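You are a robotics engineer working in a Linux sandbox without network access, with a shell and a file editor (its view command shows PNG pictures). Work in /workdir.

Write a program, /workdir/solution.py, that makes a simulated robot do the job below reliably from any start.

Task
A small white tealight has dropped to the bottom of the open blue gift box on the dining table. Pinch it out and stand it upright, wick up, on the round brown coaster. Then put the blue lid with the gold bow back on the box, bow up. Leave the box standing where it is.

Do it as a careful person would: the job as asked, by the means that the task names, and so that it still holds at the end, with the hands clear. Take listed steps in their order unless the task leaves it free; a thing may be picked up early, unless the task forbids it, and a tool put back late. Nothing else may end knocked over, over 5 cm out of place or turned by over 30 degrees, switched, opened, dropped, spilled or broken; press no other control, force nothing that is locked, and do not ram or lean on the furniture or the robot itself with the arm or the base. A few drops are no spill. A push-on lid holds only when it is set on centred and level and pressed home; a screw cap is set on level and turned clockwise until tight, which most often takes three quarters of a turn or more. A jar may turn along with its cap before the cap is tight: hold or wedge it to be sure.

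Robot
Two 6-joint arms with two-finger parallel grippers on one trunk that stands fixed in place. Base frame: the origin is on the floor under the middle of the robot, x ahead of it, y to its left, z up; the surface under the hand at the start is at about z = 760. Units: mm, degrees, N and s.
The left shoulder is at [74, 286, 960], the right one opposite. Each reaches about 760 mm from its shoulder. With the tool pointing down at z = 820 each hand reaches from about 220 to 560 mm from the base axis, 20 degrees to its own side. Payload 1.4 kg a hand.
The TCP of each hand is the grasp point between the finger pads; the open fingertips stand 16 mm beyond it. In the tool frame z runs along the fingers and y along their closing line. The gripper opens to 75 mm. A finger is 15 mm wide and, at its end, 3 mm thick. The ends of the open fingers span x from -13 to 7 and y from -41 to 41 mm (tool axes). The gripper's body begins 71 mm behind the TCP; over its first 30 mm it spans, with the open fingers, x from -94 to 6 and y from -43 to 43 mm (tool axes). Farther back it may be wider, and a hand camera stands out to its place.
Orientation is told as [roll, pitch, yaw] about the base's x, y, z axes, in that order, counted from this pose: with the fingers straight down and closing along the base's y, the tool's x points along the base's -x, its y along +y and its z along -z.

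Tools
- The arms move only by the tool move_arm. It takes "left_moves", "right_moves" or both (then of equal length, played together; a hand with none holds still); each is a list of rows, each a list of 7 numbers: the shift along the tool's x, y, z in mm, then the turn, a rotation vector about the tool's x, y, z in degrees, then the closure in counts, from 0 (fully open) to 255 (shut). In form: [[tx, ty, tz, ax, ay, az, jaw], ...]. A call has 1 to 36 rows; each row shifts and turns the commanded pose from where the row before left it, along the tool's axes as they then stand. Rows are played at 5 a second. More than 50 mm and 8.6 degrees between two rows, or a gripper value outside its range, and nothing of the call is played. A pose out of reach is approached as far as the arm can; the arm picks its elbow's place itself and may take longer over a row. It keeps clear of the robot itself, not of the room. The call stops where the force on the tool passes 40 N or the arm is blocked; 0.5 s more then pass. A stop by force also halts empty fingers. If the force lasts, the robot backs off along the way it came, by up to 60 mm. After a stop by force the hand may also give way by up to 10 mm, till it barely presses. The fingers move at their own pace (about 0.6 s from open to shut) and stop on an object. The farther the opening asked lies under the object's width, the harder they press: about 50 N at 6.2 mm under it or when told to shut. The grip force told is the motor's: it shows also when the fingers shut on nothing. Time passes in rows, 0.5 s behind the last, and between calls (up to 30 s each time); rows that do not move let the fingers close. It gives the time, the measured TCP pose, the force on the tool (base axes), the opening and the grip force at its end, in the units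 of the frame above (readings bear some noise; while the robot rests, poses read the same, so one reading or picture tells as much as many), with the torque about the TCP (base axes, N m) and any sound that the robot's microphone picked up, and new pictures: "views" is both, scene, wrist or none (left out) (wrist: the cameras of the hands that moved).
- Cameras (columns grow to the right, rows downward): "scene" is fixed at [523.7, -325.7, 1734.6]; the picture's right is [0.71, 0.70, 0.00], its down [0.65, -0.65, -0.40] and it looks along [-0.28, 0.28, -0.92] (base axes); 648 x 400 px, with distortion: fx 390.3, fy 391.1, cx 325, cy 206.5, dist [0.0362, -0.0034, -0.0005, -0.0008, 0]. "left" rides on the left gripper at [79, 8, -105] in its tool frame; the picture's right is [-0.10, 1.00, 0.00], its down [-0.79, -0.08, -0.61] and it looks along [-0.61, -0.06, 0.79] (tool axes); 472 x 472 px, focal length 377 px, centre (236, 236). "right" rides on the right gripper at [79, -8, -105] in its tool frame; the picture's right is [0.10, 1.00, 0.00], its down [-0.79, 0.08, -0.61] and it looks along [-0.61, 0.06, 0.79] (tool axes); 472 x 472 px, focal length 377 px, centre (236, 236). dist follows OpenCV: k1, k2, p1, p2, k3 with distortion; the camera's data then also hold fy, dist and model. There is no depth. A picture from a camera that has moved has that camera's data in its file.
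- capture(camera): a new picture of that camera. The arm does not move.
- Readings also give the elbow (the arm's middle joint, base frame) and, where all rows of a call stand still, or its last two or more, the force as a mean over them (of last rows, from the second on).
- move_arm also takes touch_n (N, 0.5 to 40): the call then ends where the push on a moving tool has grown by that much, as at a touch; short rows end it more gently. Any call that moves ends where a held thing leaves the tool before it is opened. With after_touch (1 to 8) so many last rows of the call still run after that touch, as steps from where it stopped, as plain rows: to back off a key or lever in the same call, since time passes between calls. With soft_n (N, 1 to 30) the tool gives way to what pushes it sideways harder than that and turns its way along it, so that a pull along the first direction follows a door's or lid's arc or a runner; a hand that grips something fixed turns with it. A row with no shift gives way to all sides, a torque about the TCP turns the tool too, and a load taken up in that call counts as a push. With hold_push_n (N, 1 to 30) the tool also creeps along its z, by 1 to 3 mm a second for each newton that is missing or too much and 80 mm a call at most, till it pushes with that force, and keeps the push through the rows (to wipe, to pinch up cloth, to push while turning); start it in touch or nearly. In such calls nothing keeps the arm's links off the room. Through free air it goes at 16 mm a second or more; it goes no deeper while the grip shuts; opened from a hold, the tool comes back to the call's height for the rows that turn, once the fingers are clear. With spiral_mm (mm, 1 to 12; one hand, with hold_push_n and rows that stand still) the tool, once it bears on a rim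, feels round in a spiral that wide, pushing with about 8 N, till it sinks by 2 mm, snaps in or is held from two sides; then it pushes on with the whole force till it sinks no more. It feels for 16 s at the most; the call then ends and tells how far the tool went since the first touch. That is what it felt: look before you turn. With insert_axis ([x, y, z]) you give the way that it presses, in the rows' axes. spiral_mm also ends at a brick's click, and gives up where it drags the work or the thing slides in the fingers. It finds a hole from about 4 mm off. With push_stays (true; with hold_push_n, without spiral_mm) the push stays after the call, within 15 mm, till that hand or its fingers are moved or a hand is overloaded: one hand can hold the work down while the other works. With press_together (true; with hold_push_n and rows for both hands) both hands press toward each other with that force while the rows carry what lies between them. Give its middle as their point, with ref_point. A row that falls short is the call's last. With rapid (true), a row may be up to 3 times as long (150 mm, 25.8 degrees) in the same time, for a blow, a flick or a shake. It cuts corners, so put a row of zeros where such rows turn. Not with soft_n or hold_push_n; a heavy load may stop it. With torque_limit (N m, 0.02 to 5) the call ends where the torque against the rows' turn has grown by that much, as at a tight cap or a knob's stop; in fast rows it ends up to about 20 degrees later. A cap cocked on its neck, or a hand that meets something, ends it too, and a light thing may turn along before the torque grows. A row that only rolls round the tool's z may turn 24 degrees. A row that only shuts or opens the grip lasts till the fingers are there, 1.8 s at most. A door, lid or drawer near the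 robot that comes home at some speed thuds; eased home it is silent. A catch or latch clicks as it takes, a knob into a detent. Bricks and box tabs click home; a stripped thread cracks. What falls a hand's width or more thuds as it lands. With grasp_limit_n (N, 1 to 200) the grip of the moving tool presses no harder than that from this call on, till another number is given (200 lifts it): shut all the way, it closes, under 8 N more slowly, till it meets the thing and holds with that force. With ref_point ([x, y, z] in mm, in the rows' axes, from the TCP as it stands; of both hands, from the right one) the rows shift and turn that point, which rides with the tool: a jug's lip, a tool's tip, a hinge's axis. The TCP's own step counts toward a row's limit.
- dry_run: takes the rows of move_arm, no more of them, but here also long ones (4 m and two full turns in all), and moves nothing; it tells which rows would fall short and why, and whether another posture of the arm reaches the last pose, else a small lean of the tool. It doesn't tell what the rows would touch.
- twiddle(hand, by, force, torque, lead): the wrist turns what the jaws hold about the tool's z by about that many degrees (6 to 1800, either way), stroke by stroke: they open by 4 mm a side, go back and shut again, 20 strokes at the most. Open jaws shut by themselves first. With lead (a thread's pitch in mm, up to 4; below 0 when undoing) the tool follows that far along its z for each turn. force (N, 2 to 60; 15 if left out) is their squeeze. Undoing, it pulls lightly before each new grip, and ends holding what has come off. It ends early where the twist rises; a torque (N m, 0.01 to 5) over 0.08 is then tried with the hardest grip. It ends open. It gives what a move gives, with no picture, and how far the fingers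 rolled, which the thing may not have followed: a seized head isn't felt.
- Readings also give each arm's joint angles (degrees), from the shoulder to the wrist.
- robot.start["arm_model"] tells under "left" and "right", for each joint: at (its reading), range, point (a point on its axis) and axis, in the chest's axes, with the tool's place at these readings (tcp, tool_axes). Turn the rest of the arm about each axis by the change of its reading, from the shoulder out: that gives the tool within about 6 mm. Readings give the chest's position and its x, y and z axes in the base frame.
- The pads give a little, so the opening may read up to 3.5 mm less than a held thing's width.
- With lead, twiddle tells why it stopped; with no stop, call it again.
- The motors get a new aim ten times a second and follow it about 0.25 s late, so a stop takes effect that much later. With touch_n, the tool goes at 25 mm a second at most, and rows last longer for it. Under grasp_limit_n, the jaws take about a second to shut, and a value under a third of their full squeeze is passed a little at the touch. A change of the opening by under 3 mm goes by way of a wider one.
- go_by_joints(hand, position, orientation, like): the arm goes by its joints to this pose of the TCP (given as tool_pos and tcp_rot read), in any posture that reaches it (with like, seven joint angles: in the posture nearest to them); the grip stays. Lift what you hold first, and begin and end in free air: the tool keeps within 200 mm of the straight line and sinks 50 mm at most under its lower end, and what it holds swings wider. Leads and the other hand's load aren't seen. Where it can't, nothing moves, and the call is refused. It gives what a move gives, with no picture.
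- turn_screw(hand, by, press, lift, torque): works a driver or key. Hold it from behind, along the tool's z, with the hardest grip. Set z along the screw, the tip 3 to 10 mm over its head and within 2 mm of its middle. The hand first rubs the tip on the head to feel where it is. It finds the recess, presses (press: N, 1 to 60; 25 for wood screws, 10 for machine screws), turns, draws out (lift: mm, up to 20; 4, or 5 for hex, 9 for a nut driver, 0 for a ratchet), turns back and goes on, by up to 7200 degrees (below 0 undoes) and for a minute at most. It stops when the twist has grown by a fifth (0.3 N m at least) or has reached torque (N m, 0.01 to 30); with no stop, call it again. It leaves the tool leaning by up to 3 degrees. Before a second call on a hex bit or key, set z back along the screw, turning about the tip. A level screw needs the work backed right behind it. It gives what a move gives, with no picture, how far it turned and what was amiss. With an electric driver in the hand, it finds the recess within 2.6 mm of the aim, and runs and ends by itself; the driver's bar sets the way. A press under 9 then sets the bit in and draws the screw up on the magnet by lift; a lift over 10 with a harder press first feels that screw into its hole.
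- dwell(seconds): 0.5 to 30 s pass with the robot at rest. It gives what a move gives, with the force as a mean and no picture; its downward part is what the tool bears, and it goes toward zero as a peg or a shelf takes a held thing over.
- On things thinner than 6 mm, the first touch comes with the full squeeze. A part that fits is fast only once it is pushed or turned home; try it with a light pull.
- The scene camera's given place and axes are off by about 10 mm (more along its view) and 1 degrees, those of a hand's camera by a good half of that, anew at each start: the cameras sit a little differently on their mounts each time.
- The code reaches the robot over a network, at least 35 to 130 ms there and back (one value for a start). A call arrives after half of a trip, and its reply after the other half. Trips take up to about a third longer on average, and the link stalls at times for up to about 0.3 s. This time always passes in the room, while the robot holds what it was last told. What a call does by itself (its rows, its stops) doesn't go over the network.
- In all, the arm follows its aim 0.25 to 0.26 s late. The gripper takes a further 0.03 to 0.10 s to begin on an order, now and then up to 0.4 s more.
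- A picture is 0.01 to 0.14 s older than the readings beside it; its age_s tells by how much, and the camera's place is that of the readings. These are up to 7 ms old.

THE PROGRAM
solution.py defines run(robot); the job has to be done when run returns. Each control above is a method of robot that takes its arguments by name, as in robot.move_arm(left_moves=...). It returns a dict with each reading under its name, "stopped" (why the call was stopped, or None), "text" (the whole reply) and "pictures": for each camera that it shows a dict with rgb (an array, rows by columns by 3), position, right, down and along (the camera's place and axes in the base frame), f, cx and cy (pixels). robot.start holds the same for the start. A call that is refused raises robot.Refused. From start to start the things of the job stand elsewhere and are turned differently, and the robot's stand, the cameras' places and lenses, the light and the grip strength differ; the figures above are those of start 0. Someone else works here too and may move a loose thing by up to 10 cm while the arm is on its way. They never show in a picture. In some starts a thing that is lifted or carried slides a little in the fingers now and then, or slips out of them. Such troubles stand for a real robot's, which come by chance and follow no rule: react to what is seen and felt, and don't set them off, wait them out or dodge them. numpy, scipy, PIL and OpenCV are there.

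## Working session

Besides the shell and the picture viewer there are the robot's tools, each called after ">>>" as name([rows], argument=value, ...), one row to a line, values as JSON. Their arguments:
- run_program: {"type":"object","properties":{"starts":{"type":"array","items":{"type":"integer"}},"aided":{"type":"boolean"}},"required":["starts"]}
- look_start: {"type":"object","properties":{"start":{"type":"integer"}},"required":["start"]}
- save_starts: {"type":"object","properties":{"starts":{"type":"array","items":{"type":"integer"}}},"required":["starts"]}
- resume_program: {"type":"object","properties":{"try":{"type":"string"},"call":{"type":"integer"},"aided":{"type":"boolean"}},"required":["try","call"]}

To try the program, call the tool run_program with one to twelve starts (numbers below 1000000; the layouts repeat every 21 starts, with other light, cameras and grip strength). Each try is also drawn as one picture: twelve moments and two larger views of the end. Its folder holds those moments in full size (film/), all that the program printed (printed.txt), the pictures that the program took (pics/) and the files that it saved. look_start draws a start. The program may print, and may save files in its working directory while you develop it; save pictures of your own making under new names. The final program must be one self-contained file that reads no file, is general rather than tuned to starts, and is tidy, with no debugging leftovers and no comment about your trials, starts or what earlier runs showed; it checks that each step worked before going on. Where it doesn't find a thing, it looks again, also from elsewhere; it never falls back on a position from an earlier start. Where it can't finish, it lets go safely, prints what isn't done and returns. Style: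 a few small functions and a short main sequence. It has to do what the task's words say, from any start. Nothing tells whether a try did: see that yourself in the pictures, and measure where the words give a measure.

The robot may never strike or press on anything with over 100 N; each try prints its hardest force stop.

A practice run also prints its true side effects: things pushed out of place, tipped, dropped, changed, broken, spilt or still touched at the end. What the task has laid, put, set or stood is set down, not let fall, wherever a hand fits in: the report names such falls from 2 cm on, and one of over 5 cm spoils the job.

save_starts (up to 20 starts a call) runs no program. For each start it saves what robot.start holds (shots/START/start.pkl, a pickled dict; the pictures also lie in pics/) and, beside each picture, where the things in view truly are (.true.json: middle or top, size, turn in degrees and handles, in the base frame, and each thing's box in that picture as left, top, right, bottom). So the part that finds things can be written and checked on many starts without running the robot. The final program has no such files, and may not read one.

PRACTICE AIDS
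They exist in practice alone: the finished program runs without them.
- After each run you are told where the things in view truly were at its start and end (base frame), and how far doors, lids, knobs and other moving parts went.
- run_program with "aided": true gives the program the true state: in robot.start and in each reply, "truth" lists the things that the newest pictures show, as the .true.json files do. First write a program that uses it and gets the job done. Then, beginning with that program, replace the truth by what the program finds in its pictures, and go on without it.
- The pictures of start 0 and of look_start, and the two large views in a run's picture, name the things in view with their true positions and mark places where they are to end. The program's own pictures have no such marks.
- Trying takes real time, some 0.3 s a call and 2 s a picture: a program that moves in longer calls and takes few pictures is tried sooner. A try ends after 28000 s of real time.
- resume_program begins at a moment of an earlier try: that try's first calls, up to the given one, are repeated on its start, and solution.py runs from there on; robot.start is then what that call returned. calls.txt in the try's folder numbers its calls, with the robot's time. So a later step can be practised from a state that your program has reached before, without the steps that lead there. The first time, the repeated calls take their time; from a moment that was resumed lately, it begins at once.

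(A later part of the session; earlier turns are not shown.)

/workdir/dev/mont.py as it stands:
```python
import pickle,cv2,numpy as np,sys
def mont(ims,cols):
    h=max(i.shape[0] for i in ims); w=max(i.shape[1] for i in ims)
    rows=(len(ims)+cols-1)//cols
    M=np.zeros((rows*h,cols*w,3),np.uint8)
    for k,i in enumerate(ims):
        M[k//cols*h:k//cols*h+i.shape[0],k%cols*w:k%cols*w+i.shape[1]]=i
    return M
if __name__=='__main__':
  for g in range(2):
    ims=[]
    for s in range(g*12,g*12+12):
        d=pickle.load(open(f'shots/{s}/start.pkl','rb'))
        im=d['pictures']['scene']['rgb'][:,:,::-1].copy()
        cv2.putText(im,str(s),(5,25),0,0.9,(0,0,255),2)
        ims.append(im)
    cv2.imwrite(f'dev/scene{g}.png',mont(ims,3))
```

>>> run_program(starts=[4,2], aided=true)

```text
start 4: the program ran to its end; ended at 102 s after 132 calls; force stops 0; side effects: none; picture: runs/006_start4/film.png
truly, at the start (base frame, mm): tealight middle [520.0, -247.0, 772.0], turned -90.0 degrees; coaster top [571.0, -443.0, 766.0], turned -70.0 degrees; box lid middle [388.0, -48.0, 786.0], turned 89.0 degrees; gift box middle [520.0, -247.0, 808.0], turned -90.0 degrees; napkin ring middle [370.0, -367.0, 774.0], turned -90.0 degrees; coaster middle [571.0, -443.0, 763.0], turned -70.0 degrees
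truly, at the end (base frame, mm): box lid middle [510.0, -247.0, 857.0], turned 2.0 degrees; gift box middle [510.0, -246.0, 808.0], turned -88.0 degrees; napkin ring middle [370.0, -367.0, 774.0], turned -90.0 degrees; coaster middle [571.0, -443.0, 763.0], turned -70.0 degrees; deer figurine middle [765.0, 126.0, 845.0], turned 118.0 degrees
.0, -247.0, 808.0] -89.0 0 [760.0, 857.0]
  hover right t 91.6 err [ 2.9 -0.3  5.5] [ 0.1 -0.4 -0.1] F [5.5, 0.3, 0.8] w 15.1 dq [-0.12, 0.07, -1.23, 0.78, -0.07, 0.04]
  hover right t 92.4 err [-1.5 -0.2 -2.8] [ 0.1  0.  -0.2] F [6.0, 0.6, 0.9] w 15.1 dq [-0.0, -0.17, 0.85, -0.65, 0.05, 0.18]
  hover right t 93.2 err [-1.  -0.5  0.1] [-0.   0.7  0.1] F [-5.1, -1.2, -1.0] w 15.1 dq [-0.1, 0.31, -0.75, 1.17, -0.16, -0.09]
observe good 0.91 0.84 [ -1.5   0.1 113.    0.    0.6   0. ] sd [0.4 0.4 0.5 0.4 0.4 0.2] [0.3 0.3 0.1 0.1 0.1 0.1] pred [ -1.6  -0.5 112.1  -0.    0.7   0. ]
    TRUE box lid [511.0, -247.0, 900.0] 2.0 1 [873.0, 927.0]
    TRUE gift box [513.0, -247.0, 808.0] -89.0 0 [760.0, 857.0]
  hover right t 94.5 err [ 2.2  1.1 -1.9] [-0.3  0.7  0.2] F [-0.3, -0.3, 0.2] w 15.1 dq [0.15, 1.1, -1.35, 0.95, 0.11, -0.12]
  hover right t 95.3 err [ -1.3  -1.1 -10.2] [-0.1  1.  -0.2] F [4.3, 0.4, -0.6] w 15.1 dq [-0.13, 0.99, 0.65, -0.65, -0.0, 0.09]
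  hover right t 96.2 err [ 0.4 -0.2  2.7] [-0.   0.5 -0.1] F [1.4, 0.4, -1.8] w 15.1 dq [-0.04, 0.28, -1.2, 1.4, 0.01, 0.12]
observe good 0.91 0.90 [  1.5   0.1 104.5  -0.2   0.7  -0.4] sd [0.3 0.4 0.5 0.4 0.4 0.2] [0.2 0.3 0.1 0.1 0.1 0.1] pred [ -0.   -0.2 105.7  -0.    0.5  -0.2]
    TRUE box lid [512.0, -246.0, 892.0] 2.0 1 [865.0, 918.0]
    TRUE gift box [510.0, -246.0, 808.0] -88.0 0 [760.0, 857.0]
   !! stopped in row 9 (right hand): the force on the tool changed by as much as was asked; the commanded pose now lies on the row's line, as far along as the tool got []
  in right t 98.9 err [-0.2  0.4 26.4] [-0.2  0.4 -0.1] F [-3.0, -0.8, 0.5] w 15.1 dq [0.16, -1.59, -4.34, 6.41, 0.29, 0.12]
observe good 0.91 0.79 [-0.7  0.2 95.3 -0.2 -0.1 -0.3] sd [0.4 0.4 0.5 0.4 0.4 0.2] [0.3 0.3 0.1 0.1 0.1 0.1] pred [-0.5  0.2 94.3 -0.2  0.4 -0.1]
    TRUE box lid [510.0, -246.0, 883.0] 2.0 0 [856.0, 910.0]
    TRUE gift box [511.0, -246.0, 809.0] -88.0 1 [760.0, 858.0]
  grip 45.1 0.1 [-4.6, -0.4, -0.4]
observe good 0.88 0.23 [-0.2  0.5 78.1  7.2  0.3 -0.4] sd [0.3 0.4 0.5 0.4 0.4 0.2] [0.4 0.8 0.2 0.2 0.3 0.2] pred [ 0.4  0.3 94.2  0.   0.6 -0.1]
    TRUE box lid [510.0, -247.0, 857.0] 2.0 0 [831.0, 883.0]
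    TRUE gift box [510.0, -246.0, 808.0] -88.0 0 [760.0, 857.0]
  away right t 101.5 err [ 3.5  1.3 -1.3] [0.2 0.5 0.3] F [0.6, 0.1, -3.1] w 45.1 dq [-0.02, 1.25, -1.56, 0.83, -0.37, -0.1]
    TRUE box lid [510.0, -247.0, 857.0] 2.0 0 [831.0, 883.0]
    TRUE gift box [510.0, -246.0, 808.0] -88.0 0 [760.0, 857.0]

start 2: the program ran to its end; ended at 89 s after 131 calls; force stops 0; side effects: none; picture: runs/006_start2/film.png
truly, at the start (base frame, mm): tealight middle [520.0, 162.0, 772.0], turned -90.0 degrees; coaster top [498.0, 6.0, 766.0], turned -14.0 degrees; box lid middle [452.0, 375.0, 786.0], turned -178.0 degrees; gift box middle [520.0, 162.0, 808.0], turned -90.0 degrees; napkin ring middle [370.0, 42.0, 774.0], turned -90.0 degrees; coaster middle [498.0, 6.0, 763.0], turned -14.0 degrees
truly, at the end (base frame, mm): coaster top [498.0, 6.0, 766.0], turned -14.0 degrees; box lid middle [524.0, 156.0, 880.0], turned -177.0 degrees; gift box middle [510.0, 167.0, 808.0], turned -90.0 degrees; napkin ring middle [370.0, 42.0, 774.0], turned -90.0 degrees; coaster middle [498.0, 6.0, 763.0], turned -14.0 degrees; deer figurine middle [765.0, 176.0, 845.0], turned 118.0 degrees; small snowy fir tree middle [785.0, 324.0, 950.0], turned -115.0 degrees; footed jar middle [790.0, 360.0, 829.0], turned -90.0 degrees; jar lid middle [692.0, 450.0, 816.0], turned -10.0 degrees
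67.0, 808.0] -90.0 0 [760.0, 857.0]
  hover left t 80.2 err [-1.2  0.9 -0.6] [ 0.3 -0.  -0.1] F [4.7, -2.8, 1.3] w 15.1 dq [0.01, -0.18, 0.36, -0.18, 0.09, -0.29]
  hover left t 81.0 err [-1.5  1.  -4.1] [ 0.1  0.6 -0.2] F [-4.9, 1.3, 1.8] w 15.1 dq [-0.19, 0.17, 0.4, -0.07, -0.45, -0.06]
  hover left t 81.7 err [-0.4 -1.  -0.3] [-0.   0.4  0.2] F [-1.1, 0.9, -3.0] w 15.1 dq [0.19, 0.12, -0.48, 0.88, 0.24, 0.37]
observe good 0.91 0.91 [ -0.   -1.1 111.6  -0.2   0.5   0.3] sd [0.8 0.7 0.9 0.8 0.7 0.6] [0.3 0.3 0.1 0.1 0.1 0.1] pred [ -0.7  -1.  111.7   0.    0.4   0.2]
    TRUE box lid [509.0, 165.0, 899.0] -179.0 1 [872.0, 926.0]
    TRUE gift box [510.0, 167.0, 808.0] -90.0 0 [760.0, 857.0]
  hover left t 82.7 err [-0.7  1.4 -2.9] [ 0.2  0.3 -0.1] F [-1.0, -0.4, 2.8] w 15.1 dq [-0.16, 0.18, 0.24, -0.07, -0.16, -0.18]
  hover left t 83.4 err [-0.7  0.1 -1.9] [ 0.2  0.2 -0. ] F [-0.3, 0.8, -2.0] w 15.1 dq [0.04, 0.13, 0.12, 0.01, 0.03, -0.05]
  hover left t 84.2 err [ 0.6 -0.2  0. ] [-0.2 -0.   0.3] F [0.6, -0.4, -1.9] w 15.1 dq [0.02, 0.12, -0.12, -0.02, 0.16, 0.35]
observe good 0.91 0.88 [  0.6  -1.  103.3  -0.3  -0.1   0.2] sd [0.8 0.7 0.9 0.8 0.7 0.6] [0.2 0.3 0.1 0.1 0.1 0.1] pred [  0.6  -0.4 103.   -0.2  -0.    0.3]
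    TRUE box lid [509.0, 165.0, 890.0] -179.0 0 [864.0, 917.0]
    TRUE gift box [510.0, 167.0, 808.0] -90.0 0 [760.0, 857.0]
   !! stopped in row 10 (left hand): the force on the tool changed by as much as was asked; the commanded pose now lies on the row's line, as far along as the tool got []
  in left t 86.8 err [ 8.3  0.1 31. ] [-0.  -3.5  0.3] F [-0.9, 0.7, -1.8] w 15.1 dq [-0.03, -3.02, -1.68, 1.08, 0.85, -1.18]
observe good 0.91 0.84 [11.8 -1.1 99.6 -0.1 -3.6  0.1] sd [0.8 0.7 0.9 0.8 0.7 0.6] [0.2 0.3 0.1 0.1 0.1 0.1] pred [11.5 -0.  99.6 -0.2 -3.5  0.1]
    TRUE box lid [519.0, 165.0, 887.0] -179.0 4 [856.0, 917.0]
    TRUE gift box [510.0, 167.0, 808.0] -90.0 0 [760.0, 857.0]
  grip 45.1 0.0 [-0.2, -1.1, -0.6]
observe good 0.91 0.28 [28.3 38.8 92.   7.8  5.1 -3.6] sd [0.8 0.7 0.9 0.8 0.7 0.6] [0.8 1.2 0.5 0.4 0.4 0.5] pred [11.3 -0.8 99.7 -0.2 -3.5  0. ]
    TRUE box lid [525.0, 156.0, 880.0] -177.0 18 [825.0, 934.0]
    TRUE gift box [510.0, 167.0, 808.0] -90.0 0 [760.0, 857.0]
  away left t 89.3 err [-0.5  0.1 -2.8] [-0.1  0.7 -0.3] F [0.2, -0.8, -4.9] w 45.1 dq [-0.2, 0.23, -0.12, 0.51, -0.58, 0.11]
    TRUE box lid [524.0, 156.0, 880.0] -177.0 18 [826.0, 934.0]
    TRUE gift box [510.0, 167.0, 808.0] -90.0 0 [760.0, 857.0]
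```

```bash
cd /workdir; cut -c1-230 runs/006_start4/printed.txt | head -150
```

```text
left mount 1.0 [  83.1   11.1 -108. ]
right mount 0.984375 [  83.6   -0.7 -105.7]
plan 40 right 25 0 0
  park left t 1.1 err [ 1.2 -0.3  2.3] [ 0.1 -0.1  0.1] F [5.3, 0.3, 3.0] w 75.0 dq [0.17, 0.12, -0.61, 0.37, 0.16, 0.26]
  look right t 4.1 err [0.4 1.8 1. ] [ 0.2 -0.5 -0. ] F [-6.4, -4.4, -1.9] w 75.0 dq [0.23, -0.2, 0.11, -0.48, 0.15, 0.22]
  look right t 5.4 err [-1.5  1.  -2. ] [ 0.2 -0.2  0.3] F [-4.8, -2.4, 0.8] w 75.0 dq [0.2, -0.18, 0.79, -0.83, -0.1, -0.1]
sync  right good 0.97 [  3.6 -13.6  -6.5] [-3.2  3.3  1.5]
  pre right t 6.7 err [-0.1  1.   0.9] [-0.1  0.1  0.1] F [0.8, -0.4, 2.5] w 75.0 dq [0.14, 0.09, -0.39, 0.39, 0.05, 0.0]
    TRUE box lid [388.0, -48.0, 786.0] 89.0 0 [760.0, 812.0]
sync  right good 0.92 [  5.4 -15.8  -8. ] [-3.7  3.1  1.4]
  pre right t 8.4 err [-0.4  0.8 -0.6] [-0.1  0.1 -0.2] F [1.6, -0.2, 2.2] w 45.0 dq [0.14, 0.16, -0.11, -0.03, 0.09, 0.34]
  pre right t 9.2 err [ 0.8  0.  -0.2] [ 0.1 -0.   0. ] F [-3.9, -2.3, -0.6] w 45.0 dq [-0.11, 0.09, -0.04, -0.13, -0.13, -0.09]
  pre right t 10.2 err [-1.9 -0.6 -1.7] [-0.3  0.4  0.1] F [-2.2, -2.1, -0.8] w 45.0 dq [0.08, 0.16, 0.08, 0.22, -0.02, 0.03]
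sync  right good 0.88 [  4.9 -15.5  -8.3] [-3.7  3.2  1.4]
  down right t 11.2 err [-1.2 -0.2  0.5] [-0.1  0.1  0.1] F [0.3, -0.2, 2.5] w 45.0 dq [0.07, -0.2, 0.16, 0.12, 0.01, 0.01]
  down right t 12.0 err [ 1.8  0.8 -1.2] [-0.1 -0.   0. ] F [-6.7, -5.0, 1.1] w 45.0 dq [-0.04, 0.51, -0.5, 0.03, 0.03, -0.07]
  down right t 12.8 err [ 1.6 -0.2 -1.8] [ 0.  -0.2 -0.1] F [6.0, 4.7, -2.7] w 45.0 dq [-0.12, 0.32, 0.03, -0.51, 0.06, -0.07]
sync  right good 0.80 [  3.6 -14.8  -9.2] [-3.9  3.2  1.5]
at [ 0.7 -0.3  2.6  0.1  0.1 -0.1]
  grip 15.2 53.4 [1.5, 1.1, 0.2]
inhand good 0.86 [-1.8  0.1  2.7  0.1 -0.1 -1.4] [0.1 0.1 0.1 0.1 0.1 0.1]
    TRUE box lid [388.0, -49.0, 786.0] 88.0 0 [760.0, 812.0]
    TRUE gift box [520.0, -247.0, 808.0] -90.0 0 [760.0, 857.0]
  lift right t 15.5 err [-0.8 -0.4 -2.3] [-0.3  0.3 -0. ] F [-0.3, 0.6, -3.1] w 15.2 dq [0.06, 0.36, -0.09, 0.15, 0.12, 0.05]
inhand good 0.85 [-1.8  0.2  2.7  0.1 -0.1 -1.4] [0.2 0.1 0.1 0.1 0.1 0.1]
    TRUE box lid [387.0, -50.0, 807.0] 88.0 0 [780.0, 833.0]
    TRUE gift box [520.0, -247.0, 808.0] -90.0 0 [760.0, 857.0]
  lift right t 17.4 err [ 0.4 -0.8 -2.1] [-0.3  0.3 -0. ] F [1.1, 0.5, -3.7] w 15.2 dq [-0.09, 0.42, -0.22, 0.27, 0.07, -0.1]
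inhand good 0.85 [-1.8  0.2  2.7  0.1 -0.1 -1.2] [0.2 0.1 0.1 0.1 0.1 0.1]
    TRUE box lid [389.0, -49.0, 907.0] 88.0 0 [880.0, 933.0]
    TRUE gift box [520.0, -247.0, 808.0] -90.0 0 [760.0, 857.0]
  over right t 21.0 err [ 0.2 -0.7 -1. ] [-0.1  0.2 -0.1] F [-9.0, -0.9, -2.7] w 15.0 dq [-0.06, 0.23, -0.18, 0.16, 0.06, -0.01]
  over right t 21.9 err [ 0.3 -0.2 -0.2] [ 0.   0.1 -0.1] F [3.7, 1.7, 0.4] w 15.0 dq [-0.02, 0.15, -0.2, 0.16, 0.04, 0.11]
inhand good 0.85 [-1.5  0.1  2.6  0.2 -0.  -0.1] [0.2 0.1 0.1 0.1 0.1 0.1]
    TRUE box lid [514.0, -235.0, 905.0] 1.0 3 [873.0, 936.0]
    TRUE gift box [520.0, -247.0, 808.0] -90.0 0 [760.0, 857.0]
obs margin 85.5590077515671 [ 415.7 -117.5  941.4]
  obs left t 25.5 err [ 1.5 -1.6  1.5] [-0.2 -0.4 -0.1] F [-6.6, 7.5, -1.2] w 75.0 dq [0.03, 0.15, -0.35, -0.2, 0.08, -0.16]
sync  left good 0.91 [ 2.6  4.8 -7.2] [ 1.   0.6 -0.5]
observe good 0.91 0.86 [ -6.9  12.5 118.    2.2   2.4   0.9] sd [0.3 0.4 0.4 0.4 0.3 0.2] [0.3 0.3 0.1 0.1 0.1 0.1] pred [  0.4   0.1 119.6   0.    0.2   1.1]
    TRUE box lid [514.0, -235.0, 905.0] 1.0 3 [873.0, 936.0]
    TRUE gift box [520.0, -247.0, 808.0] -90.0 0 [760.0, 857.0]
OFF (0, 0, 0)
  hover right t 26.8 err [-1.4  0.  -4.5] [-0.   0.6  0.1] F [9.2, 1.7, 0.6] w 15.0 dq [0.01, 0.35, 0.33, -0.09, -0.07, -0.07]
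  hover right t 27.6 err [ 0.6 -0.3  1.1] [ 0. -0. -0.] F [-1.5, 0.5, -2.8] w 15.0 dq [-0.05, 0.07, -0.35, 0.27, -0.01, 0.01]
  hover right t 28.4 err [1.7 0.4 1.7] [ 0.1 -0.4  0. ] F [5.3, 1.4, 0.6] w 15.0 dq [0.02, -0.03, -0.21, -0.18, -0.02, 0.03]
observe good 0.91 0.87 [  1.7   1.4 112.3  -0.1  -0.5  -0. ] sd [0.3 0.4 0.4 0.4 0.3 0.2] [0.3 0.3 0.1 0.1 0.1 0.1] pred [  2.    0.5 113.8   0.1  -0.4   0. ]
    TRUE box lid [522.0, -246.0, 899.0] 0.0 0 [873.0, 926.0]
    TRUE gift box [520.0, -247.0, 808.0] -90.0 0 [760.0, 857.0]
  hover right t 29.5 err [-1.4  0.3 -1.8] [-0.2  0.5  0. ] F [-0.5, 1.2, 2.7] w 15.0 dq [0.1, 0.23, -0.09, 0.42, 0.13, 0.02]
  hover right t 30.3 err [-0.  -0.4 -2.5] [ 0.3  0.1 -0. ] F [1.0, 0.6, -1.1] w 15.0 dq [-0.15, 0.17, 0.32, -0.39, -0.29, 0.02]
  hover right t 31.1 err [-1.6  0.4 -1.4] [-0.3  0.4  0.1] F [-2.1, -0.7, -3.2] w 15.0 dq [0.16, 0.1, 0.03, 0.34, 0.21, -0.02]
observe good 0.91 0.77 [ -2.   -1.6 101.7  -0.3   0.4  -0.3] sd [0.3 0.4 0.4 0.4 0.3 0.2] [0.3 0.4 0.1 0.1 0.1 0.1] pred [ -2.    0.2 101.5  -0.3   0.4   0.1]
    TRUE box lid [518.0, -249.0, 889.0] 0.0 1 [862.0, 916.0]
    TRUE gift box [520.0, -247.0, 808.0] -90.0 0 [760.0, 857.0]
  in right t 33.2 err [0.4 0.3 4.3] [-0.1 -0.2  0.1] F [-1.4, -0.6, 2.8] w 15.0 dq [0.08, -0.27, -0.54, 0.63, 0.12, -0.06]
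observe good 0.91 0.74 [ 0.9 -0.2 96.  -0.2 -0.1  0.2] sd [0.3 0.4 0.4 0.4 0.3 0.2] [0.3 0.4 0.1 0.1 0.1 0.1] pred [ 0.5  0.3 94.3 -0.1 -0.2  0.1]
    TRUE box lid [521.0, -247.0, 883.0] 1.0 0 [857.0, 909.0]
    TRUE gift box [520.0, -247.0, 808.0] -90.0 0 [760.0, 857.0]
inhand good 0.85 [-1.5  0.1  2.6  0.1 -0.  -0.1] [0.2 0.1 0.1 0.1 0.1 0.1]
    TRUE box lid [521.0, -247.0, 883.0] 1.0 0 [857.0, 909.0]
    TRUE gift box [520.0, -247.0, 808.0] -90.0 0 [760.0, 857.0]
   !! stopped in row 5 (right hand): the force on the tool changed by as much as was asked; the commanded pose now lies on the row's line, as far along as the tool got []
  in right t 35.4 err [ 0.4 -1.5 21.5] [-0.2 -0.5 -0. ] F [-0.1, -0.2, 0.9] w 15.1 dq [-0.1, -1.59, -2.57, 3.71, 0.2, -0.23]
observe good 0.91 0.72 [-0.6 -0.4 92.4 -0.6  2.2 -0. ] sd [0.3 0.4 0.4 0.4 0.3 0.2] [0.3 0.4 0.1 0.1 0.1 0.1] pred [ 0.8 -1.7 91.5 -0.2 -0.5  0. ]
    TRUE box lid [520.0, -247.0, 879.0] 1.0 2 [850.0, 908.0]
    TRUE gift box [520.0, -247.0, 808.0] -90.0 0 [760.0, 857.0]
inhand good 0.87 [-3.5 -0.2  2.7 -0.2  2.6 -0.3] [0.2 0.1 0.1 0.1 0.1 0.1]
    TRUE box lid [520.0, -247.0, 879.0] 1.0 2 [850.0, 908.0]
    TRUE gift box [520.0, -247.0, 808.0] -90.0 0 [760.0, 857.0]
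   !! stopped in row 12 (right hand): the force on the tool changed by as much as was asked; the commanded pose now lies on the row's line, as far along as the tool got []
  in right t 39.1 err [ 2.3 -0.2  5.9] [-0.   0.1 -0.2] F [3.5, 1.8, -0.7] w 15.0 dq [-0.04, 0.11, -1.65, 1.69, 0.11, 0.18]
observe good 0.91 0.72 [ 0.8 -0.  70.  -0.3  0.2 -0.4] sd [0.3 0.4 0.4 0.4 0.3 0.2] [0.3 0.3 0.2 0.1 0.1 0.1] pred [ 2.2 -0.2 69.9 -0.   0.1 -0.2]
    TRUE box lid [523.0, -247.0, 857.0] 0.0 0 [830.0, 883.0]
    TRUE gift box [522.0, -247.0, 808.0] -90.0 0 [760.0, 857.0]
inhand good 0.87 [-3.5 -0.1  2.7 -0.2  2.6 -0.3] [0.2 0.1 0.1 0.1 0.1 0.1]
    TRUE box lid [523.0, -247.0, 857.0] 0.0 0 [831.0, 883.0]
    TRUE gift box [522.0, -247.0, 808.0] -90.0 0 [760.0, 857.0]
  out right t 41.7 err [-1.7  2.4 -5.1] [0.2 1.1 0.3] F [-0.2, -0.2, -1.8] w 15.0 dq [0.17, 0.74, -0.25, 0.58, -0.41, 0.08]
inhand good 0.87 [-3.4 -0.1  2.7 -0.1  2.5 -0.3] [0.2 0.1 0.1 0.1 0.1 0.1]
    TRUE box lid [518.0, -246.0, 901.0] 1.0 1 [873.0, 929.0]
    TRUE gift box [518.0, -246.0, 808.0] -89.0 0 [760.0, 857.0]
observe good 0.91 0.86 [ -0.4   0.6 114.    0.4   1.1  -0.2] sd [0.3 0.4 0.4 0.4 0.3 0.2] [0.3 0.3 0.1 0.1 0.1 0.1] pred [ -2.6   2.6 114.8   0.3   1.1   0.3]
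    TRUE box lid [518.0, -246.0, 901.0] 1.0 1 [873.0, 929.0]
    TRUE gift box [518.0, -246.0, 808.0] -89.0 0 [760.0, 857.0]
OFF (0, 2, 0)
  hover right t 43.0 err [-0.7  1.5  2.1] [0.1 0.1 0.4] F [8.5, 1.0, 0.6] w 15.0 dq [0.11, -0.17, -0.26, 0.46, -0.27, -0.14]
  hover right t 43.9 err [ 0.3  0.8 -2.2] [ 0.1 -0.1  0.2] F [-4.7, -0.9, -1.4] w 15.0 dq [0.03, 0.06, 0.5, -0.72, -0.18, -0.06]
  hover right t 44.7 err [-1.6 -0.6  0.4] [ 0.2  0.6 -0.2] F [-0.3, 0.5, -1.0] w 15.0 dq [-0.16, 0.03, -0.32, 0.82, -0.25, 0.18]
observe good 0.91 0.88 [ -4.    4.8 112.9   0.1   0.4   0.9] sd [0.3 0.4 0.5 0.4 0.3 0.2] [0.2 0.3 0.1 0.1 0.1 0.1] pred [ -2.1   1.5 112.3   0.2   0.6  -0.2]
    TRUE box lid [514.0, -242.0, 900.0] 2.0 1 [873.0, 927.0]
    TRUE gift box [518.0, -246.0, 808.0] -89.0 0 [760.0, 857.0]
  hover right t 45.8 err [-0.  -0.6 -1.8] [-0.3  0.4 -0.2] F [0.5, 1.0, 3.2] w 15.0 dq [0.04, 0.41, -0.31, 0.35, 0.34, 0.04]
  hover right t 46.6 err [-1.5  1.3 -2.9] [0.5 0.7 0.3] F [6.8, 1.2, 0.6] w 15.0 dq [-0.07, 0.32, 0.01, 0.28, -0.7, 0.05]
  hover right t 47.4 err [-0.1  1.6 -2.4] [0.4 0.3 0.1] F [-0.4, 0.5, -0.3] w 15.0 dq [0.02, 0.31, 0.05, -0.12, -0.44, 0.18]
observe good 0.91 0.76 [ -0.8   4.3 100.3   0.6   0.6   0.2] sd [0.3 0.4 0.4 0.4 0.3 0.2] [0.3 0.3 0.1 0.1 0.1 0.1] pred [ -0.4   3.9 100.6   0.4   0.3   0.1]
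    TRUE box lid [518.0, -242.0, 887.0] 1.0 1 [860.0, 914.0]
    TRUE gift box [518.0, -246.0, 808.0] -89.0 0 [760.0, 857.0]
  in right t 49.3 err [ 0.1 -1.2  2.8] [-0.8 -0.   0.1] F [3.5, -0.3, 5.3] w 15.0 dq [0.14, -0.13, -0.49, 0.67, 0.66, -0.41]
observe good 0.91 0.73 [ 0.4  2.2 92.3 -3.  -0.1 -0.2] sd [0.3 0.4 0.4 0.3 0.3 0.2] [0.3 0.4 0.1 0.1 0.1 0.1] pred [ 0.1  0.2 92.8 -0.8 -0.   0.2]
    TRUE box lid [518.0, -247.0, 881.0] 1.0 1 [854.0, 909.0]
    TRUE gift box [518.0, -248.0, 810.0] -89.0 2 [759.0, 861.0]
inhand good 0.87 [-3.4 -0.1  2.7 -0.1  2.5 -0.4] [0.2 0.1 0.1 0.1 0.1 0.1]
    TRUE box lid [518.0, -247.0, 881.0] 1.0 1 [854.0, 909.0]
    TRUE gift box [518.0, -248.0, 810.0] -89.0 2 [759.0, 861.0]
  in right t 51.1 err [ 0.7 -8.4 17.4] [-2.6 -0.6 -0.4] F [2.2, 0.2, 11.1] w 15.1 dq [-0.08, -1.48, -1.84, 2.95, 2.4, -1.14]
observe good 0.93 0.66 [  1.    0.9  82.6 -11.   -0.1  -0.3] sd [0.2 0.4 0.3 0.3 0.2 0.2] [0.3 0.4 0.2 0.1 0.1 0.1] pred [ 1.1 -8.6 87.5 -2.6 -0.7 -0.2]
    TRUE box lid [519.0, -255.0, 877.0] 1.0 4 [846.0, 907.0]
    TRUE gift box [518.0, -253.0, 815.0] -89.0 7 [759.0, 872.0]
inhand good 0.87 [-3.8 -0.4  2.7 -0.6  3.  -0.3] [0.2 0.1 0.1 0.1 0.1 0.1]
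    TRUE box lid [519.0, -255.0, 877.0] 1.0 4 [846.0, 907.0]
    TRUE gift box [518.0, -253.0, 815.0] -89.0 7 [759.0, 872.0]
  out right t 53.7 err [-2.   0.1 -4. ] [0.2 1.1 0.1] F [-5.3, -1.3, -3.9] w 15.1 dq [-0.08, 0.59, -0.31, 0.81, -0.36, -0.01]
inhand good 0.87 [-3.8 -0.4  2.7 -0.5  3.  -0.3] [0.2 0.1 0.1 0.1 0.1 0.1]
    TRUE box lid [516.0, -244.0, 903.0] 1.0 1 [876.0, 930.0]
    TRUE gift box [516.0, -246.0, 808.0] -89.0 0 [760.0, 857.0]
observe good 0.91 0.84 [  0.3   2.2 115.9  -0.1   0.8  -0.2] sd [0.3 0.4 0.5 0.4 0.3 0.2] [0.3 0.3 0.1 0.1 0.1 0.1] pred [ -2.9   2.3 115.9   0.2   1.1   0. ]
    TRUE box lid [516.0, -244.0, 903.0] 1.0 1 [876.0, 930.0]
    TRUE gift box [516.0, -246.0, 808.0] -89.0 0 [760.0, 857.0]
OFF (0, 3.5, 0)
  hover right t 55.0 err [-0.3  2.2  1.2] [0.5 0.3 0.2] F [6.2, 0.9, 1.0] w 15.1 dq [0.1, 0.16, -0.59, 0.7, -0.45, 0.22]
  hover right t 55.8 err [-0.4  0.2  0.3] [ 0.3 -0.1  0.3] F [8.3, 1.7, -0.2] w 15.1 dq [-0.12, -0.17, 0.21, -0.15, -0.48, -0.24]
  hover right t 56.6 err [ 0.  -0.7  0.5] [-0.1  0.1 -0.2] F [-8.7, -0.8, -1.7] w 15.1 dq [-0.02, 0.09, -0.3, 0.38, 0.21, 0.11]
observe good 0.91 0.88 [ -1.9   1.9 113.1   0.2   0.2  -0.3] sd [0.3 0.4 0.4 0.4 0.3 0.2] [0.2 0.3 0.1 0.1 0.1 0.1] pred [ -0.1   2.7 112.5  -0.2   0.1  -0.2]
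    TRUE box lid [514.0, -244.0, 900.0] 1.0 0 [874.0, 926.0]
    TRUE gift box [516.0, -246.0, 808.0] -89.0 0 [760.0, 857.0]
  hover right t 57.7 err [-1.3  1.3 -3.1] [-0.   0.5  0.2] F [2.5, 0.4, 2.1] w 15.1 dq [0.17, 0.28, 0.16, 0.02, -0.04, -0.02]
  hover right t 58.5 err [-0.8 -0.5 -2.3] [ 0.   0.4 -0.2] F [-5.4, 0.3, -2.8] w 15.1 dq [-0.07, 0.21, 0.11, 0.04, 0.02, 0.19]
  hover right t 59.3 err [1.7 0.4 0.9] [ 0.  -0.1  0.2] F [-2.9, 0.1, -2.4] w 15.1 dq [-0.01, 0.22, -0.46, 0.09, -0.1, -0.14]
observe good 0.91 0.87 [  1.5   3.3 103.   -0.3   0.   -0.1] sd [0.3 0.4 0.4 0.4 0.3 0.2] [0.2 0.3 0.1 0.1 0.1 0.1] pred [  1.9   3.9 103.9   0.   -0.1   0.2]
    TRUE box lid [517.0, -242.0, 890.0] 1.0 0 [864.0, 916.0]
    TRUE gift box [516.0, -246.0, 808.0] -89.0 0 [760.0, 857.0]
  in right t 61.4 err [1.3 0.8 4.8] [ 0.2 -0.1  0.4] F [2.3, 1.6, 4.9] w 15.1 dq [-0.03, -0.08, -0.97, 0.91, -0.36, -0.28]
observe good 0.91 0.74 [ 1.2  5.5 96.   0.3 -0.5  0.7] sd [0.3 0.4 0.5 0.4 0.3 0.2] [0.3 0.3 0.1 0.1 0.1 0.1] pred [ 1.4  4.5 94.8  0.2 -0.1  0.4]
    TRUE box lid [517.0, -241.0, 883.0] 2.0 1 [856.0, 910.0]
    TRUE gift box [516.0, -246.0, 808.0] -89.0 0 [759.0, 857.0]
inhand good 0.87 [-3.8 -0.2  2.6 -0.3  2.9 -0.4] [0.2 0.1 0.1 0.1 0.1 0.1]
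    TRUE box lid [517.0, -241.0, 883.0] 2.0 1 [856.0, 910.0]
    TRUE gift box [516.0, -246.0, 808.0] -89.0 0 [759.0, 857.0]
   !! stopped in row 5 (right hand): the force on the tool changed by as much as was asked; the commanded pose now lies on the row's line, as far along as the tool got []
  in right t 63.6 err [ 1.2  1.  24.5] [-0.4 -0.8  0.3] F [-1.8, 0.2, 2.2] w 15.1 dq [0.26, -1.93, -2.81, 3.96, 0.38, -0.27]
observe good 0.91 0.72 [ 0.9  4.3 95.  -0.3 -0.   0.4] sd [0.3 0.4 0.4 0.4 0.3 0.2] [0.3 0.3 0.1 0.1 0.1 0.1] pred [ 1.9  4.2 94.6 -0.3 -0.8  0.3]
    TRUE box lid [517.0, -242.0, 882.0] 2.0 0 [856.0, 908.0]
    TRUE gift box [516.0, -246.0, 808.0] -89.0 0 [760.0, 857.0]
inhand good 0.91 [-4.6 -0.2  2.6 -0.4  4.  -0.5] [0.2 0.1 0.1 0.1 0.1 0.1]
    TRUE box lid [517.0, -242.0, 882.0] 2.0 0 [856.0, 908.0]
    TRUE gift box [516.0, -246.0, 808.0] -89.0 0 [760.0, 857.0]
  out right t 65.7 err [ 0.5  0.5 -5.5] [ 0.   0.8 -0.1] F [-0.1, -0.1, -2.4] w 15.1 dq [0.02, 0.98, -0.39, 0.24, -0.06, 0.18]
inhand good 0.91 [-4.6 -0.2  2.7 -0.3  4.  -0.5] [0.2 0.1 0.1 0.1 0.1 0.1]
    TRUE box lid [515.0, -241.0, 901.0] 1.0 1 [873.0, 928.0]
```

View /workdir/runs/006_start4/film.png

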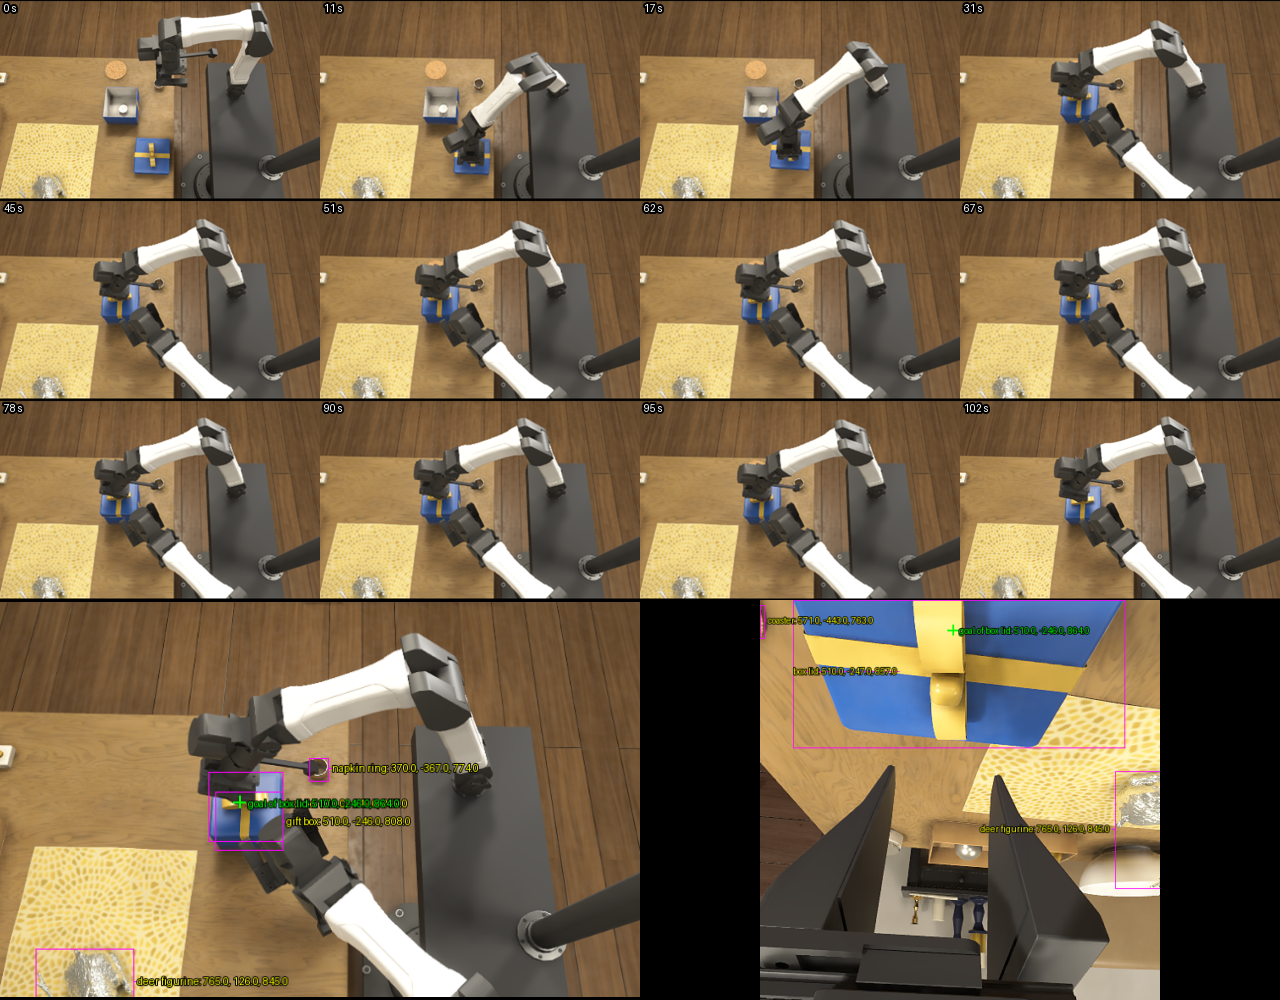

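```bash
cd /workdir; grep -vE "^  hover|^sync|gift box" runs/006_start2/printed.txt | sed -e 's/sd \[.*pred/pred/' -e 's/ dq .*//' | cut -c1-150 | head -110
```

```text
left mount 1.0 [  81.4   12.8 -106.2]
right mount 0.984375 [  82.8   -9.5 -103.7]
plan 40 left 25 180 0
  park right t 2.5 err [ 0.3 -0.9 -1.5] [-0.1  0.8 -0.3] F [3.3, 0.0, 2.2] w 75.0
  look left t 4.3 err [-0.4  1.4 -1.5] [-0.3  0.2 -0. ] F [-4.0, -1.8, -0.7] w 75.0
  look left t 5.3 err [-0.4  1.5 -2.9] [0.2 0.3 0.1] F [2.1, 0.4, 1.9] w 75.0
  pre left t 6.4 err [-0.9  0.9 -0.4] [0.1 0.5 0.1] F [-0.5, -1.1, 3.4] w 75.0
    TRUE box lid [452.0, 375.0, 786.0] -178.0 0 [760.0, 812.0]
  pre left t 7.4 err [-0.5 -1.4 -0.9] [-0.1  0.2  0.1] F [-3.0, -0.7, 2.7] w 45.1
  pre left t 8.1 err [1.4 0.5 0.2] [-0.1 -0.4 -0.2] F [0.6, 0.4, -1.7] w 45.1
  pre left t 8.9 err [-1.3  0.3 -0.6] [-0.   0.3  0.1] F [2.3, 0.4, -0.6] w 45.1
  down left t 9.9 err [ 0.1 -0.8 -0.6] [-0.  -0.1 -0. ] F [-3.7, -0.5, 1.4] w 45.1
  down left t 10.6 err [-0.1  0.2  0.7] [-0.   0.2  0.1] F [1.4, 1.2, 0.5] w 45.1
at [-0.2  0.5 -1.1 -0.1  0.3 -0.1]
  grip 15.1 57.4 [-0.1, 0.9, 0.6]
inhand good 0.88 [ 0.2 -0.2 -1.2 -0.   0.2 -0.3] [0.2 0.1 0.1 0.1 0.1 0.1]
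    TRUE box lid [452.0, 375.0, 786.0] -178.0 0 [760.0, 812.0]
  lift left t 12.9 err [-0.9 -0.  -0.8] [ 0.1  0.5 -0.2] F [-0.4, 0.6, -3.7] w 15.1
inhand good 0.88 [ 0.2 -0.2 -1.1 -0.   0.2 -0.3] [0.2 0.1 0.1 0.1 0.1 0.1]
    TRUE box lid [450.0, 376.0, 803.0] -178.0 0 [776.0, 830.0]
  lift left t 14.8 err [-1.   0.1 -2. ] [0.  0.3 0.2] F [-0.5, -1.5, -3.2] w 14.8
inhand good 0.91 [ 0.3 -0.3 -7.3 -0.1  0.1 -0.1] [0.2 0.1 0.1 0.1 0.1 0.1]
    TRUE box lid [450.0, 375.0, 895.0] -178.0 0 [869.0, 922.0]
  over left t 17.8 err [-1.2  0.1 -1.1] [-0.   0.4 -0.1] F [-8.1, 4.2, -2.9] w 14.8
  over left t 18.5 err [1.1 0.7 0.6] [ 0.3 -0.2  0.3] F [6.2, -2.4, 0.9] w 14.8
inhand good 0.91 [ 0.3 -0.3 -7.2 -0.1  0.1 -0.1] [0.1 0.1 0.1 0.1 0.1 0.1]
    TRUE box lid [522.0, 174.0, 905.0] -180.0 3 [875.0, 934.0]
obs margin 138.53135005114729 [415.2  28.9 944.3]
  obs right t 21.3 err [-1.5  0.1  0.2] [-0.1  0.1  0.1] F [-3.3, -3.5, -0.8] w 75.0
observe good 0.92 0.88 [  3.5  13.8 117.6   3.2  -0.4   0.5] pred [  2.9  -0.1 121.    0.1  -0.6   0.3]
    TRUE box lid [523.0, 174.0, 905.0] -180.0 3 [875.0, 935.0]
OFF (0, 0, 0)
observe good 0.92 0.90 [  0.4  -0.  111.5  -0.3  -0.3  -0.1] pred [  0.3  -0.6 112.3  -0.1  -0.2   0. ]
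    TRUE box lid [520.0, 161.0, 899.0] 180.0 0 [872.0, 925.0]
observe good 0.92 0.88 [  0.2  -0.8 104.4   0.3  -0.    0.2] pred [  0.5  -0.4 103.    0.1   0.2   0.2]
    TRUE box lid [520.0, 161.0, 891.0] -180.0 0 [865.0, 918.0]
  in left t 27.5 err [-0.   1.1 -1.3] [0.3 0.  0. ] F [0.3, -1.0, 1.8] w 14.8
observe good 0.92 0.70 [-0.3  0.6 89.1  0.1  0.4 -0.1] pred [-0.   1.4 88.7  0.3  0.   0. ]
    TRUE box lid [519.0, 162.0, 876.0] 180.0 0 [850.0, 903.0]
inhand good 0.91 [ 0.3 -0.4 -7.3 -0.2  0.  -0.1] [0.2 0.1 0.1 0.1 0.1 0.1]
    TRUE box lid [519.0, 162.0, 876.0] 180.0 0 [850.0, 903.0]
  in left t 29.3 err [ 0.  -1.9 -0.1] [ 0.1 -0.1 -0.1] F [1.3, -0.2, 2.5] w 14.8
observe good 0.92 0.67 [ 0.5 -0.2 70.  -0.1  0.1 -0. ] pred [ 0.1 -1.8 69.9  0.1 -0.1 -0.2]
    TRUE box lid [520.0, 161.0, 857.0] 180.0 0 [831.0, 883.0]
inhand good 0.91 [ 0.3 -0.3 -7.3 -0.2 -0.  -0.1] [0.2 0.1 0.1 0.1 0.1 0.1]
    TRUE box lid [520.0, 161.0, 857.0] 180.0 0 [831.0, 883.0]
  in left t 30.7 err [0.7 0.5 3.7] [ 0.1 -0.2  0.1] F [-0.5, -0.4, 4.1] w 14.8
observe good 0.88 0.66 [ 0.6  0.2 68.8 -0.1  0.2 -0.2] pred [ 0.9  0.7 67.7  0.1 -0.2  0.1]
    TRUE box lid [520.0, 161.0, 856.0] 180.0 0 [830.0, 882.0]
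inhand good 0.90 [ 0.4 -0.4 -7.3 -0.2 -0.1 -0. ] [0.2 0.1 0.1 0.1 0.1 0.1]
    TRUE box lid [520.0, 161.0, 856.0] 180.0 0 [830.0, 882.0]
  out left t 33.2 err [-0.5 -1.6 -3. ] [-0.   0.5 -0.2] F [-0.6, 0.3, -1.9] w 14.8
inhand good 0.90 [ 0.4 -0.4 -7.3 -0.2 -0.1 -0. ] [0.2 0.1 0.1 0.1 0.1 0.1]
    TRUE box lid [519.0, 161.0, 903.0] 180.0 1 [876.0, 930.0]
observe good 0.92 0.91 [  2.5  -0.9 115.7  -0.1   0.6   0.1] pred [ -0.9  -1.6 117.   -0.    0.5  -0.2]
    TRUE box lid [519.0, 161.0, 903.0] 180.0 1 [876.0, 930.0]
OFF (0, 2, 0)
observe good 0.92 0.88 [ -2.7   0.9 113.   -0.1  -0.1   0.2] pred [  0.4   1.4 112.2  -0.1   0.    0.3]
    TRUE box lid [514.0, 163.0, 900.0] 180.0 0 [874.0, 926.0]
observe good 0.92 0.89 [  1.3   0.8 103.1  -0.1  -0.   -0.2] pred [  1.7   1.6 103.6   0.   -0.2  -0.1]
    TRUE box lid [518.0, 163.0, 890.0] 180.0 0 [864.0, 916.0]
  in left t 40.1 err [ 2.6 -0.6  2.9] [-0.2 -0.7 -0.1] F [5.6, -2.6, 4.1] w 14.8
observe good 0.92 0.74 [ 1.9  1.  93.9  0.   1.1 -0. ] pred [ 3.3  1.2 92.9 -0.2 -0.7 -0.1]
    TRUE box lid [519.0, 163.0, 881.0] 180.0 1 [854.0, 908.0]
inhand good 0.89 [ 1.8 -0.6 -7.2 -0.5 -1.9 -0. ] [0.2 0.1 0.1 0.1 0.1 0.1]
    TRUE box lid [519.0, 163.0, 881.0] 180.0 1 [854.0, 908.0]
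  in left t 41.5 err [ 5.2 -1.9 17.3] [-0.4 -2.3  0.1] F [5.2, -0.9, 5.4] w 15.1
observe good 0.92 0.76 [ 1.5  0.9 88.5 -0.   5.5 -0. ] pred [ 7.4 -0.3 87.6 -0.4 -2.3  0.1]
    TRUE box lid [520.0, 163.0, 875.0] 180.0 5 [843.0, 908.0]
inhand good 0.91 [ 8.4 -0.8 -6.3 -0.8 -9.6 -0.2] [0.2 0.1 0.1 0.1 0.1 0.1]
    TRUE box lid [520.0, 163.0, 875.0] 180.0 6 [843.0, 908.0]
  out left t 43.7 err [-0.7 -0.2 -4.2] [ 0.2  0.6 -0. ] F [7.3, -2.6, 0.8] w 15.1
inhand good 0.91 [ 8.5 -0.8 -6.3 -0.8 -9.6 -0.2] [0.2 0.1 0.1 0.1 0.1 0.1]
    TRUE box lid [516.0, 165.0, 900.0] 180.0 1 [873.0, 927.0]
observe good 0.92 0.88 [  2.    1.7 112.7   0.6   0.7   0.5] pred [ -1.3   2.  115.7   0.2   0.6   0. ]
    TRUE box lid [516.0, 165.0, 900.0] 180.0 1 [873.0, 927.0]
OFF (0, 3.5, 0)
observe good 0.92 0.88 [ -4.5   5.4 111.4   0.    0.3  -0.3] pred [ -2.4   4.3 110.3   0.2   0.4  -0.1]
    TRUE box lid [510.0, 169.0, 899.0] 179.0 0 [872.0, 925.0]
observe good 0.92 0.77 [ -0.7   2.5 102.   -0.2   0.5  -0.3] pred [ -0.3   3.1 102.8  -0.1   0.2  -0.2]
    TRUE box lid [514.0, 166.0, 889.0] 179.0 1 [862.0, 916.0]
  in left t 50.7 err [ 1.  -0.6  3. ] [-0.3 -0.4 -0.1] F [2.2, -0.3, 3.5] w 14.8
observe good 0.88 0.63 [ 1.1  2.9 93.4 -1.5 -0.2 -0.3] pred [ 1.4  2.6 93.  -0.3 -0.4 -0.1]
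    TRUE box lid [515.0, 166.0, 881.0] 179.0 1 [854.0, 908.0]
inhand good 0.91 [  8.9  -0.2  -6.2  -0.1 -10.1  -0.3] [0.2 0.1 0.1 0.1 0.1 0.1]
    TRUE box lid [515.0, 166.0, 881.0] 179.0 1 [854.0, 909.0]
  in left t 52.5 err [ 3.1 -9.1 16.9] [-2.5 -1.5 -0.8] F [-0.8, 0.5, 8.2] w 15.1
observe good 0.88 0.62 [  1.6   1.3  82.5 -10.8   0.2  -0.2] pred [ 4.5 -8.2 87.2 -2.6 -1.4 -0.6]
    TRUE box lid [518.0, 156.0, 876.0] 179.0 4 [845.0, 907.0]
inhand good 0.91 [ 10.4   1.2  -5.9   1.6 -12.   -0.2] [0.2 0.1 0.1 0.1 0.1 0.1]
    TRUE box lid [518.0, 156.0, 876.0] 179.0 4 [845.0, 907.0]
  out left t 55.0 err [-0.7 -0.8 -3.2] [0.1 0.7 0.2] F [-0.5, 1.2, -3.2] w 15.1
inhand good 0.91 [ 10.6   1.2  -5.8   1.5 -12.1  -0.1] [0.2 0.1 0.1 0.1 0.1 0.1]
    TRUE box lid [514.0, 168.0, 903.0] 180.0 1 [876.0, 931.0]
observe good 0.88 0.90 [  1.4   1.  116.3   0.4   0.6   0.5] pred [ -1.6   2.9 116.7   0.2   0.7   0.2]
    TRUE box lid [514.0, 168.0, 903.0] 180.0 1 [876.0, 931.0]
OFF (5, 0, 0)
observe good 0.88 0.88 [  2.3   1.8 111.5   0.2  -0.1  -1.1] pred [  5.   -0.8 111.4   0.1   0.1  -0. ]
    TRUE box lid [514.0, 169.0, 899.0] 178.0 0 [873.0, 925.0]
observe good 0.88 0.89 [  2.5  -0.9 102.2  -0.1   0.6  -0.4] pred [  3.5   0.7 101.6  -0.    0.4  -0.1]
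    TRUE box lid [515.0, 166.0, 889.0] 179.0 1 [862.0, 916.0]
  in left t 61.8 err [ 0.7 -0.2  4.2] [-0.3 -0.3 -0.1] F [-0.3, -0.3, 5.1] w 15.1
observe good 0.88 0.71 [ 6.  -0.5 94.9  0.1  0.2  0.1] pred [ 6.  -0.6 94.3 -0.3 -0.3 -0.1]
    TRUE box lid [518.0, 166.0, 882.0] 179.0 0 [856.0, 908.0]
inhand good 0.91 [ 10.9   0.8  -5.7   1.  -12.6  -0.1] [0.2 0.1 0.1 0.1 0.1 0.1]
    TRUE box lid [518.0, 166.0, 882.0] 179.0 0 [856.0, 908.0]
  in left t 63.5 err [ 5.7 -1.2 15.4] [-0.8 -2.   0.1] F [2.0, -1.6, 7.5] w 14.8
observe good 0.92 0.70 [ 5.7 -0.6 86.9  0.3  6.9  0.2] pred [12.7 -1.9 85.7 -0.8 -2.   0. ]
    TRUE box lid [521.0, 166.0, 874.0] 179.0 7 [839.0, 908.0]
inhand good 0.84 [ 19.   -0.   -2.8   0.  -21.8  -0.3] [0.3 0.2 0.1 0.1 0.1 0.2]
```

```bash
cd /workdir; ls runs/006_start2/fit*; python - <<'E'
import sys,glob; sys.path.insert(0,'dev')
from mont import *
fs=sorted(glob.glob('runs/006_start2/fit*'))[2:4]+sorted(glob.glob('runs/006_start4/fit*'))[2:6:3]
cv2.imwrite('dev/w.png',mont([cv2.imread(f)[300:] for f in fs],2))
E
```

```text
runs/006_start2/fit028.png
runs/006_start2/fit032.png
runs/006_start2/fit037.png
runs/006_start2/fit040.png
runs/006_start2/fit044.png
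runs/006_start2/fit048.png
runs/006_start2/fit053.png
runs/006_start2/fit058.png
runs/006_start2/fit063.png
runs/006_start2/fit066.png
runs/006_start2/fit070.png
runs/006_start2/fit075.png
runs/006_start2/fit080.png
runs/006_start2/fit085.png
runs/006_start2/fit088.png
runs/006_start2/fit092.png
runs/006_start2/fit097.png
runs/006_start2/fit102.png
runs/006_start2/fit107.png
runs/006_start2/fit110.png
runs/006_start2/fit114.png
runs/006_start2/fit119.png
runs/006_start2/fit124.png
runs/006_start2/fit129.png
runs/006_start2/fit132.png
runs/006_start2/fit136.png
runs/006_start2/fit140.png
runs/006_start2/fit145.png
runs/006_start2/fit150.png
runs/006_start2/fit155.png
runs/006_start2/fit158.png
runs/006_start2/fit161.png
```

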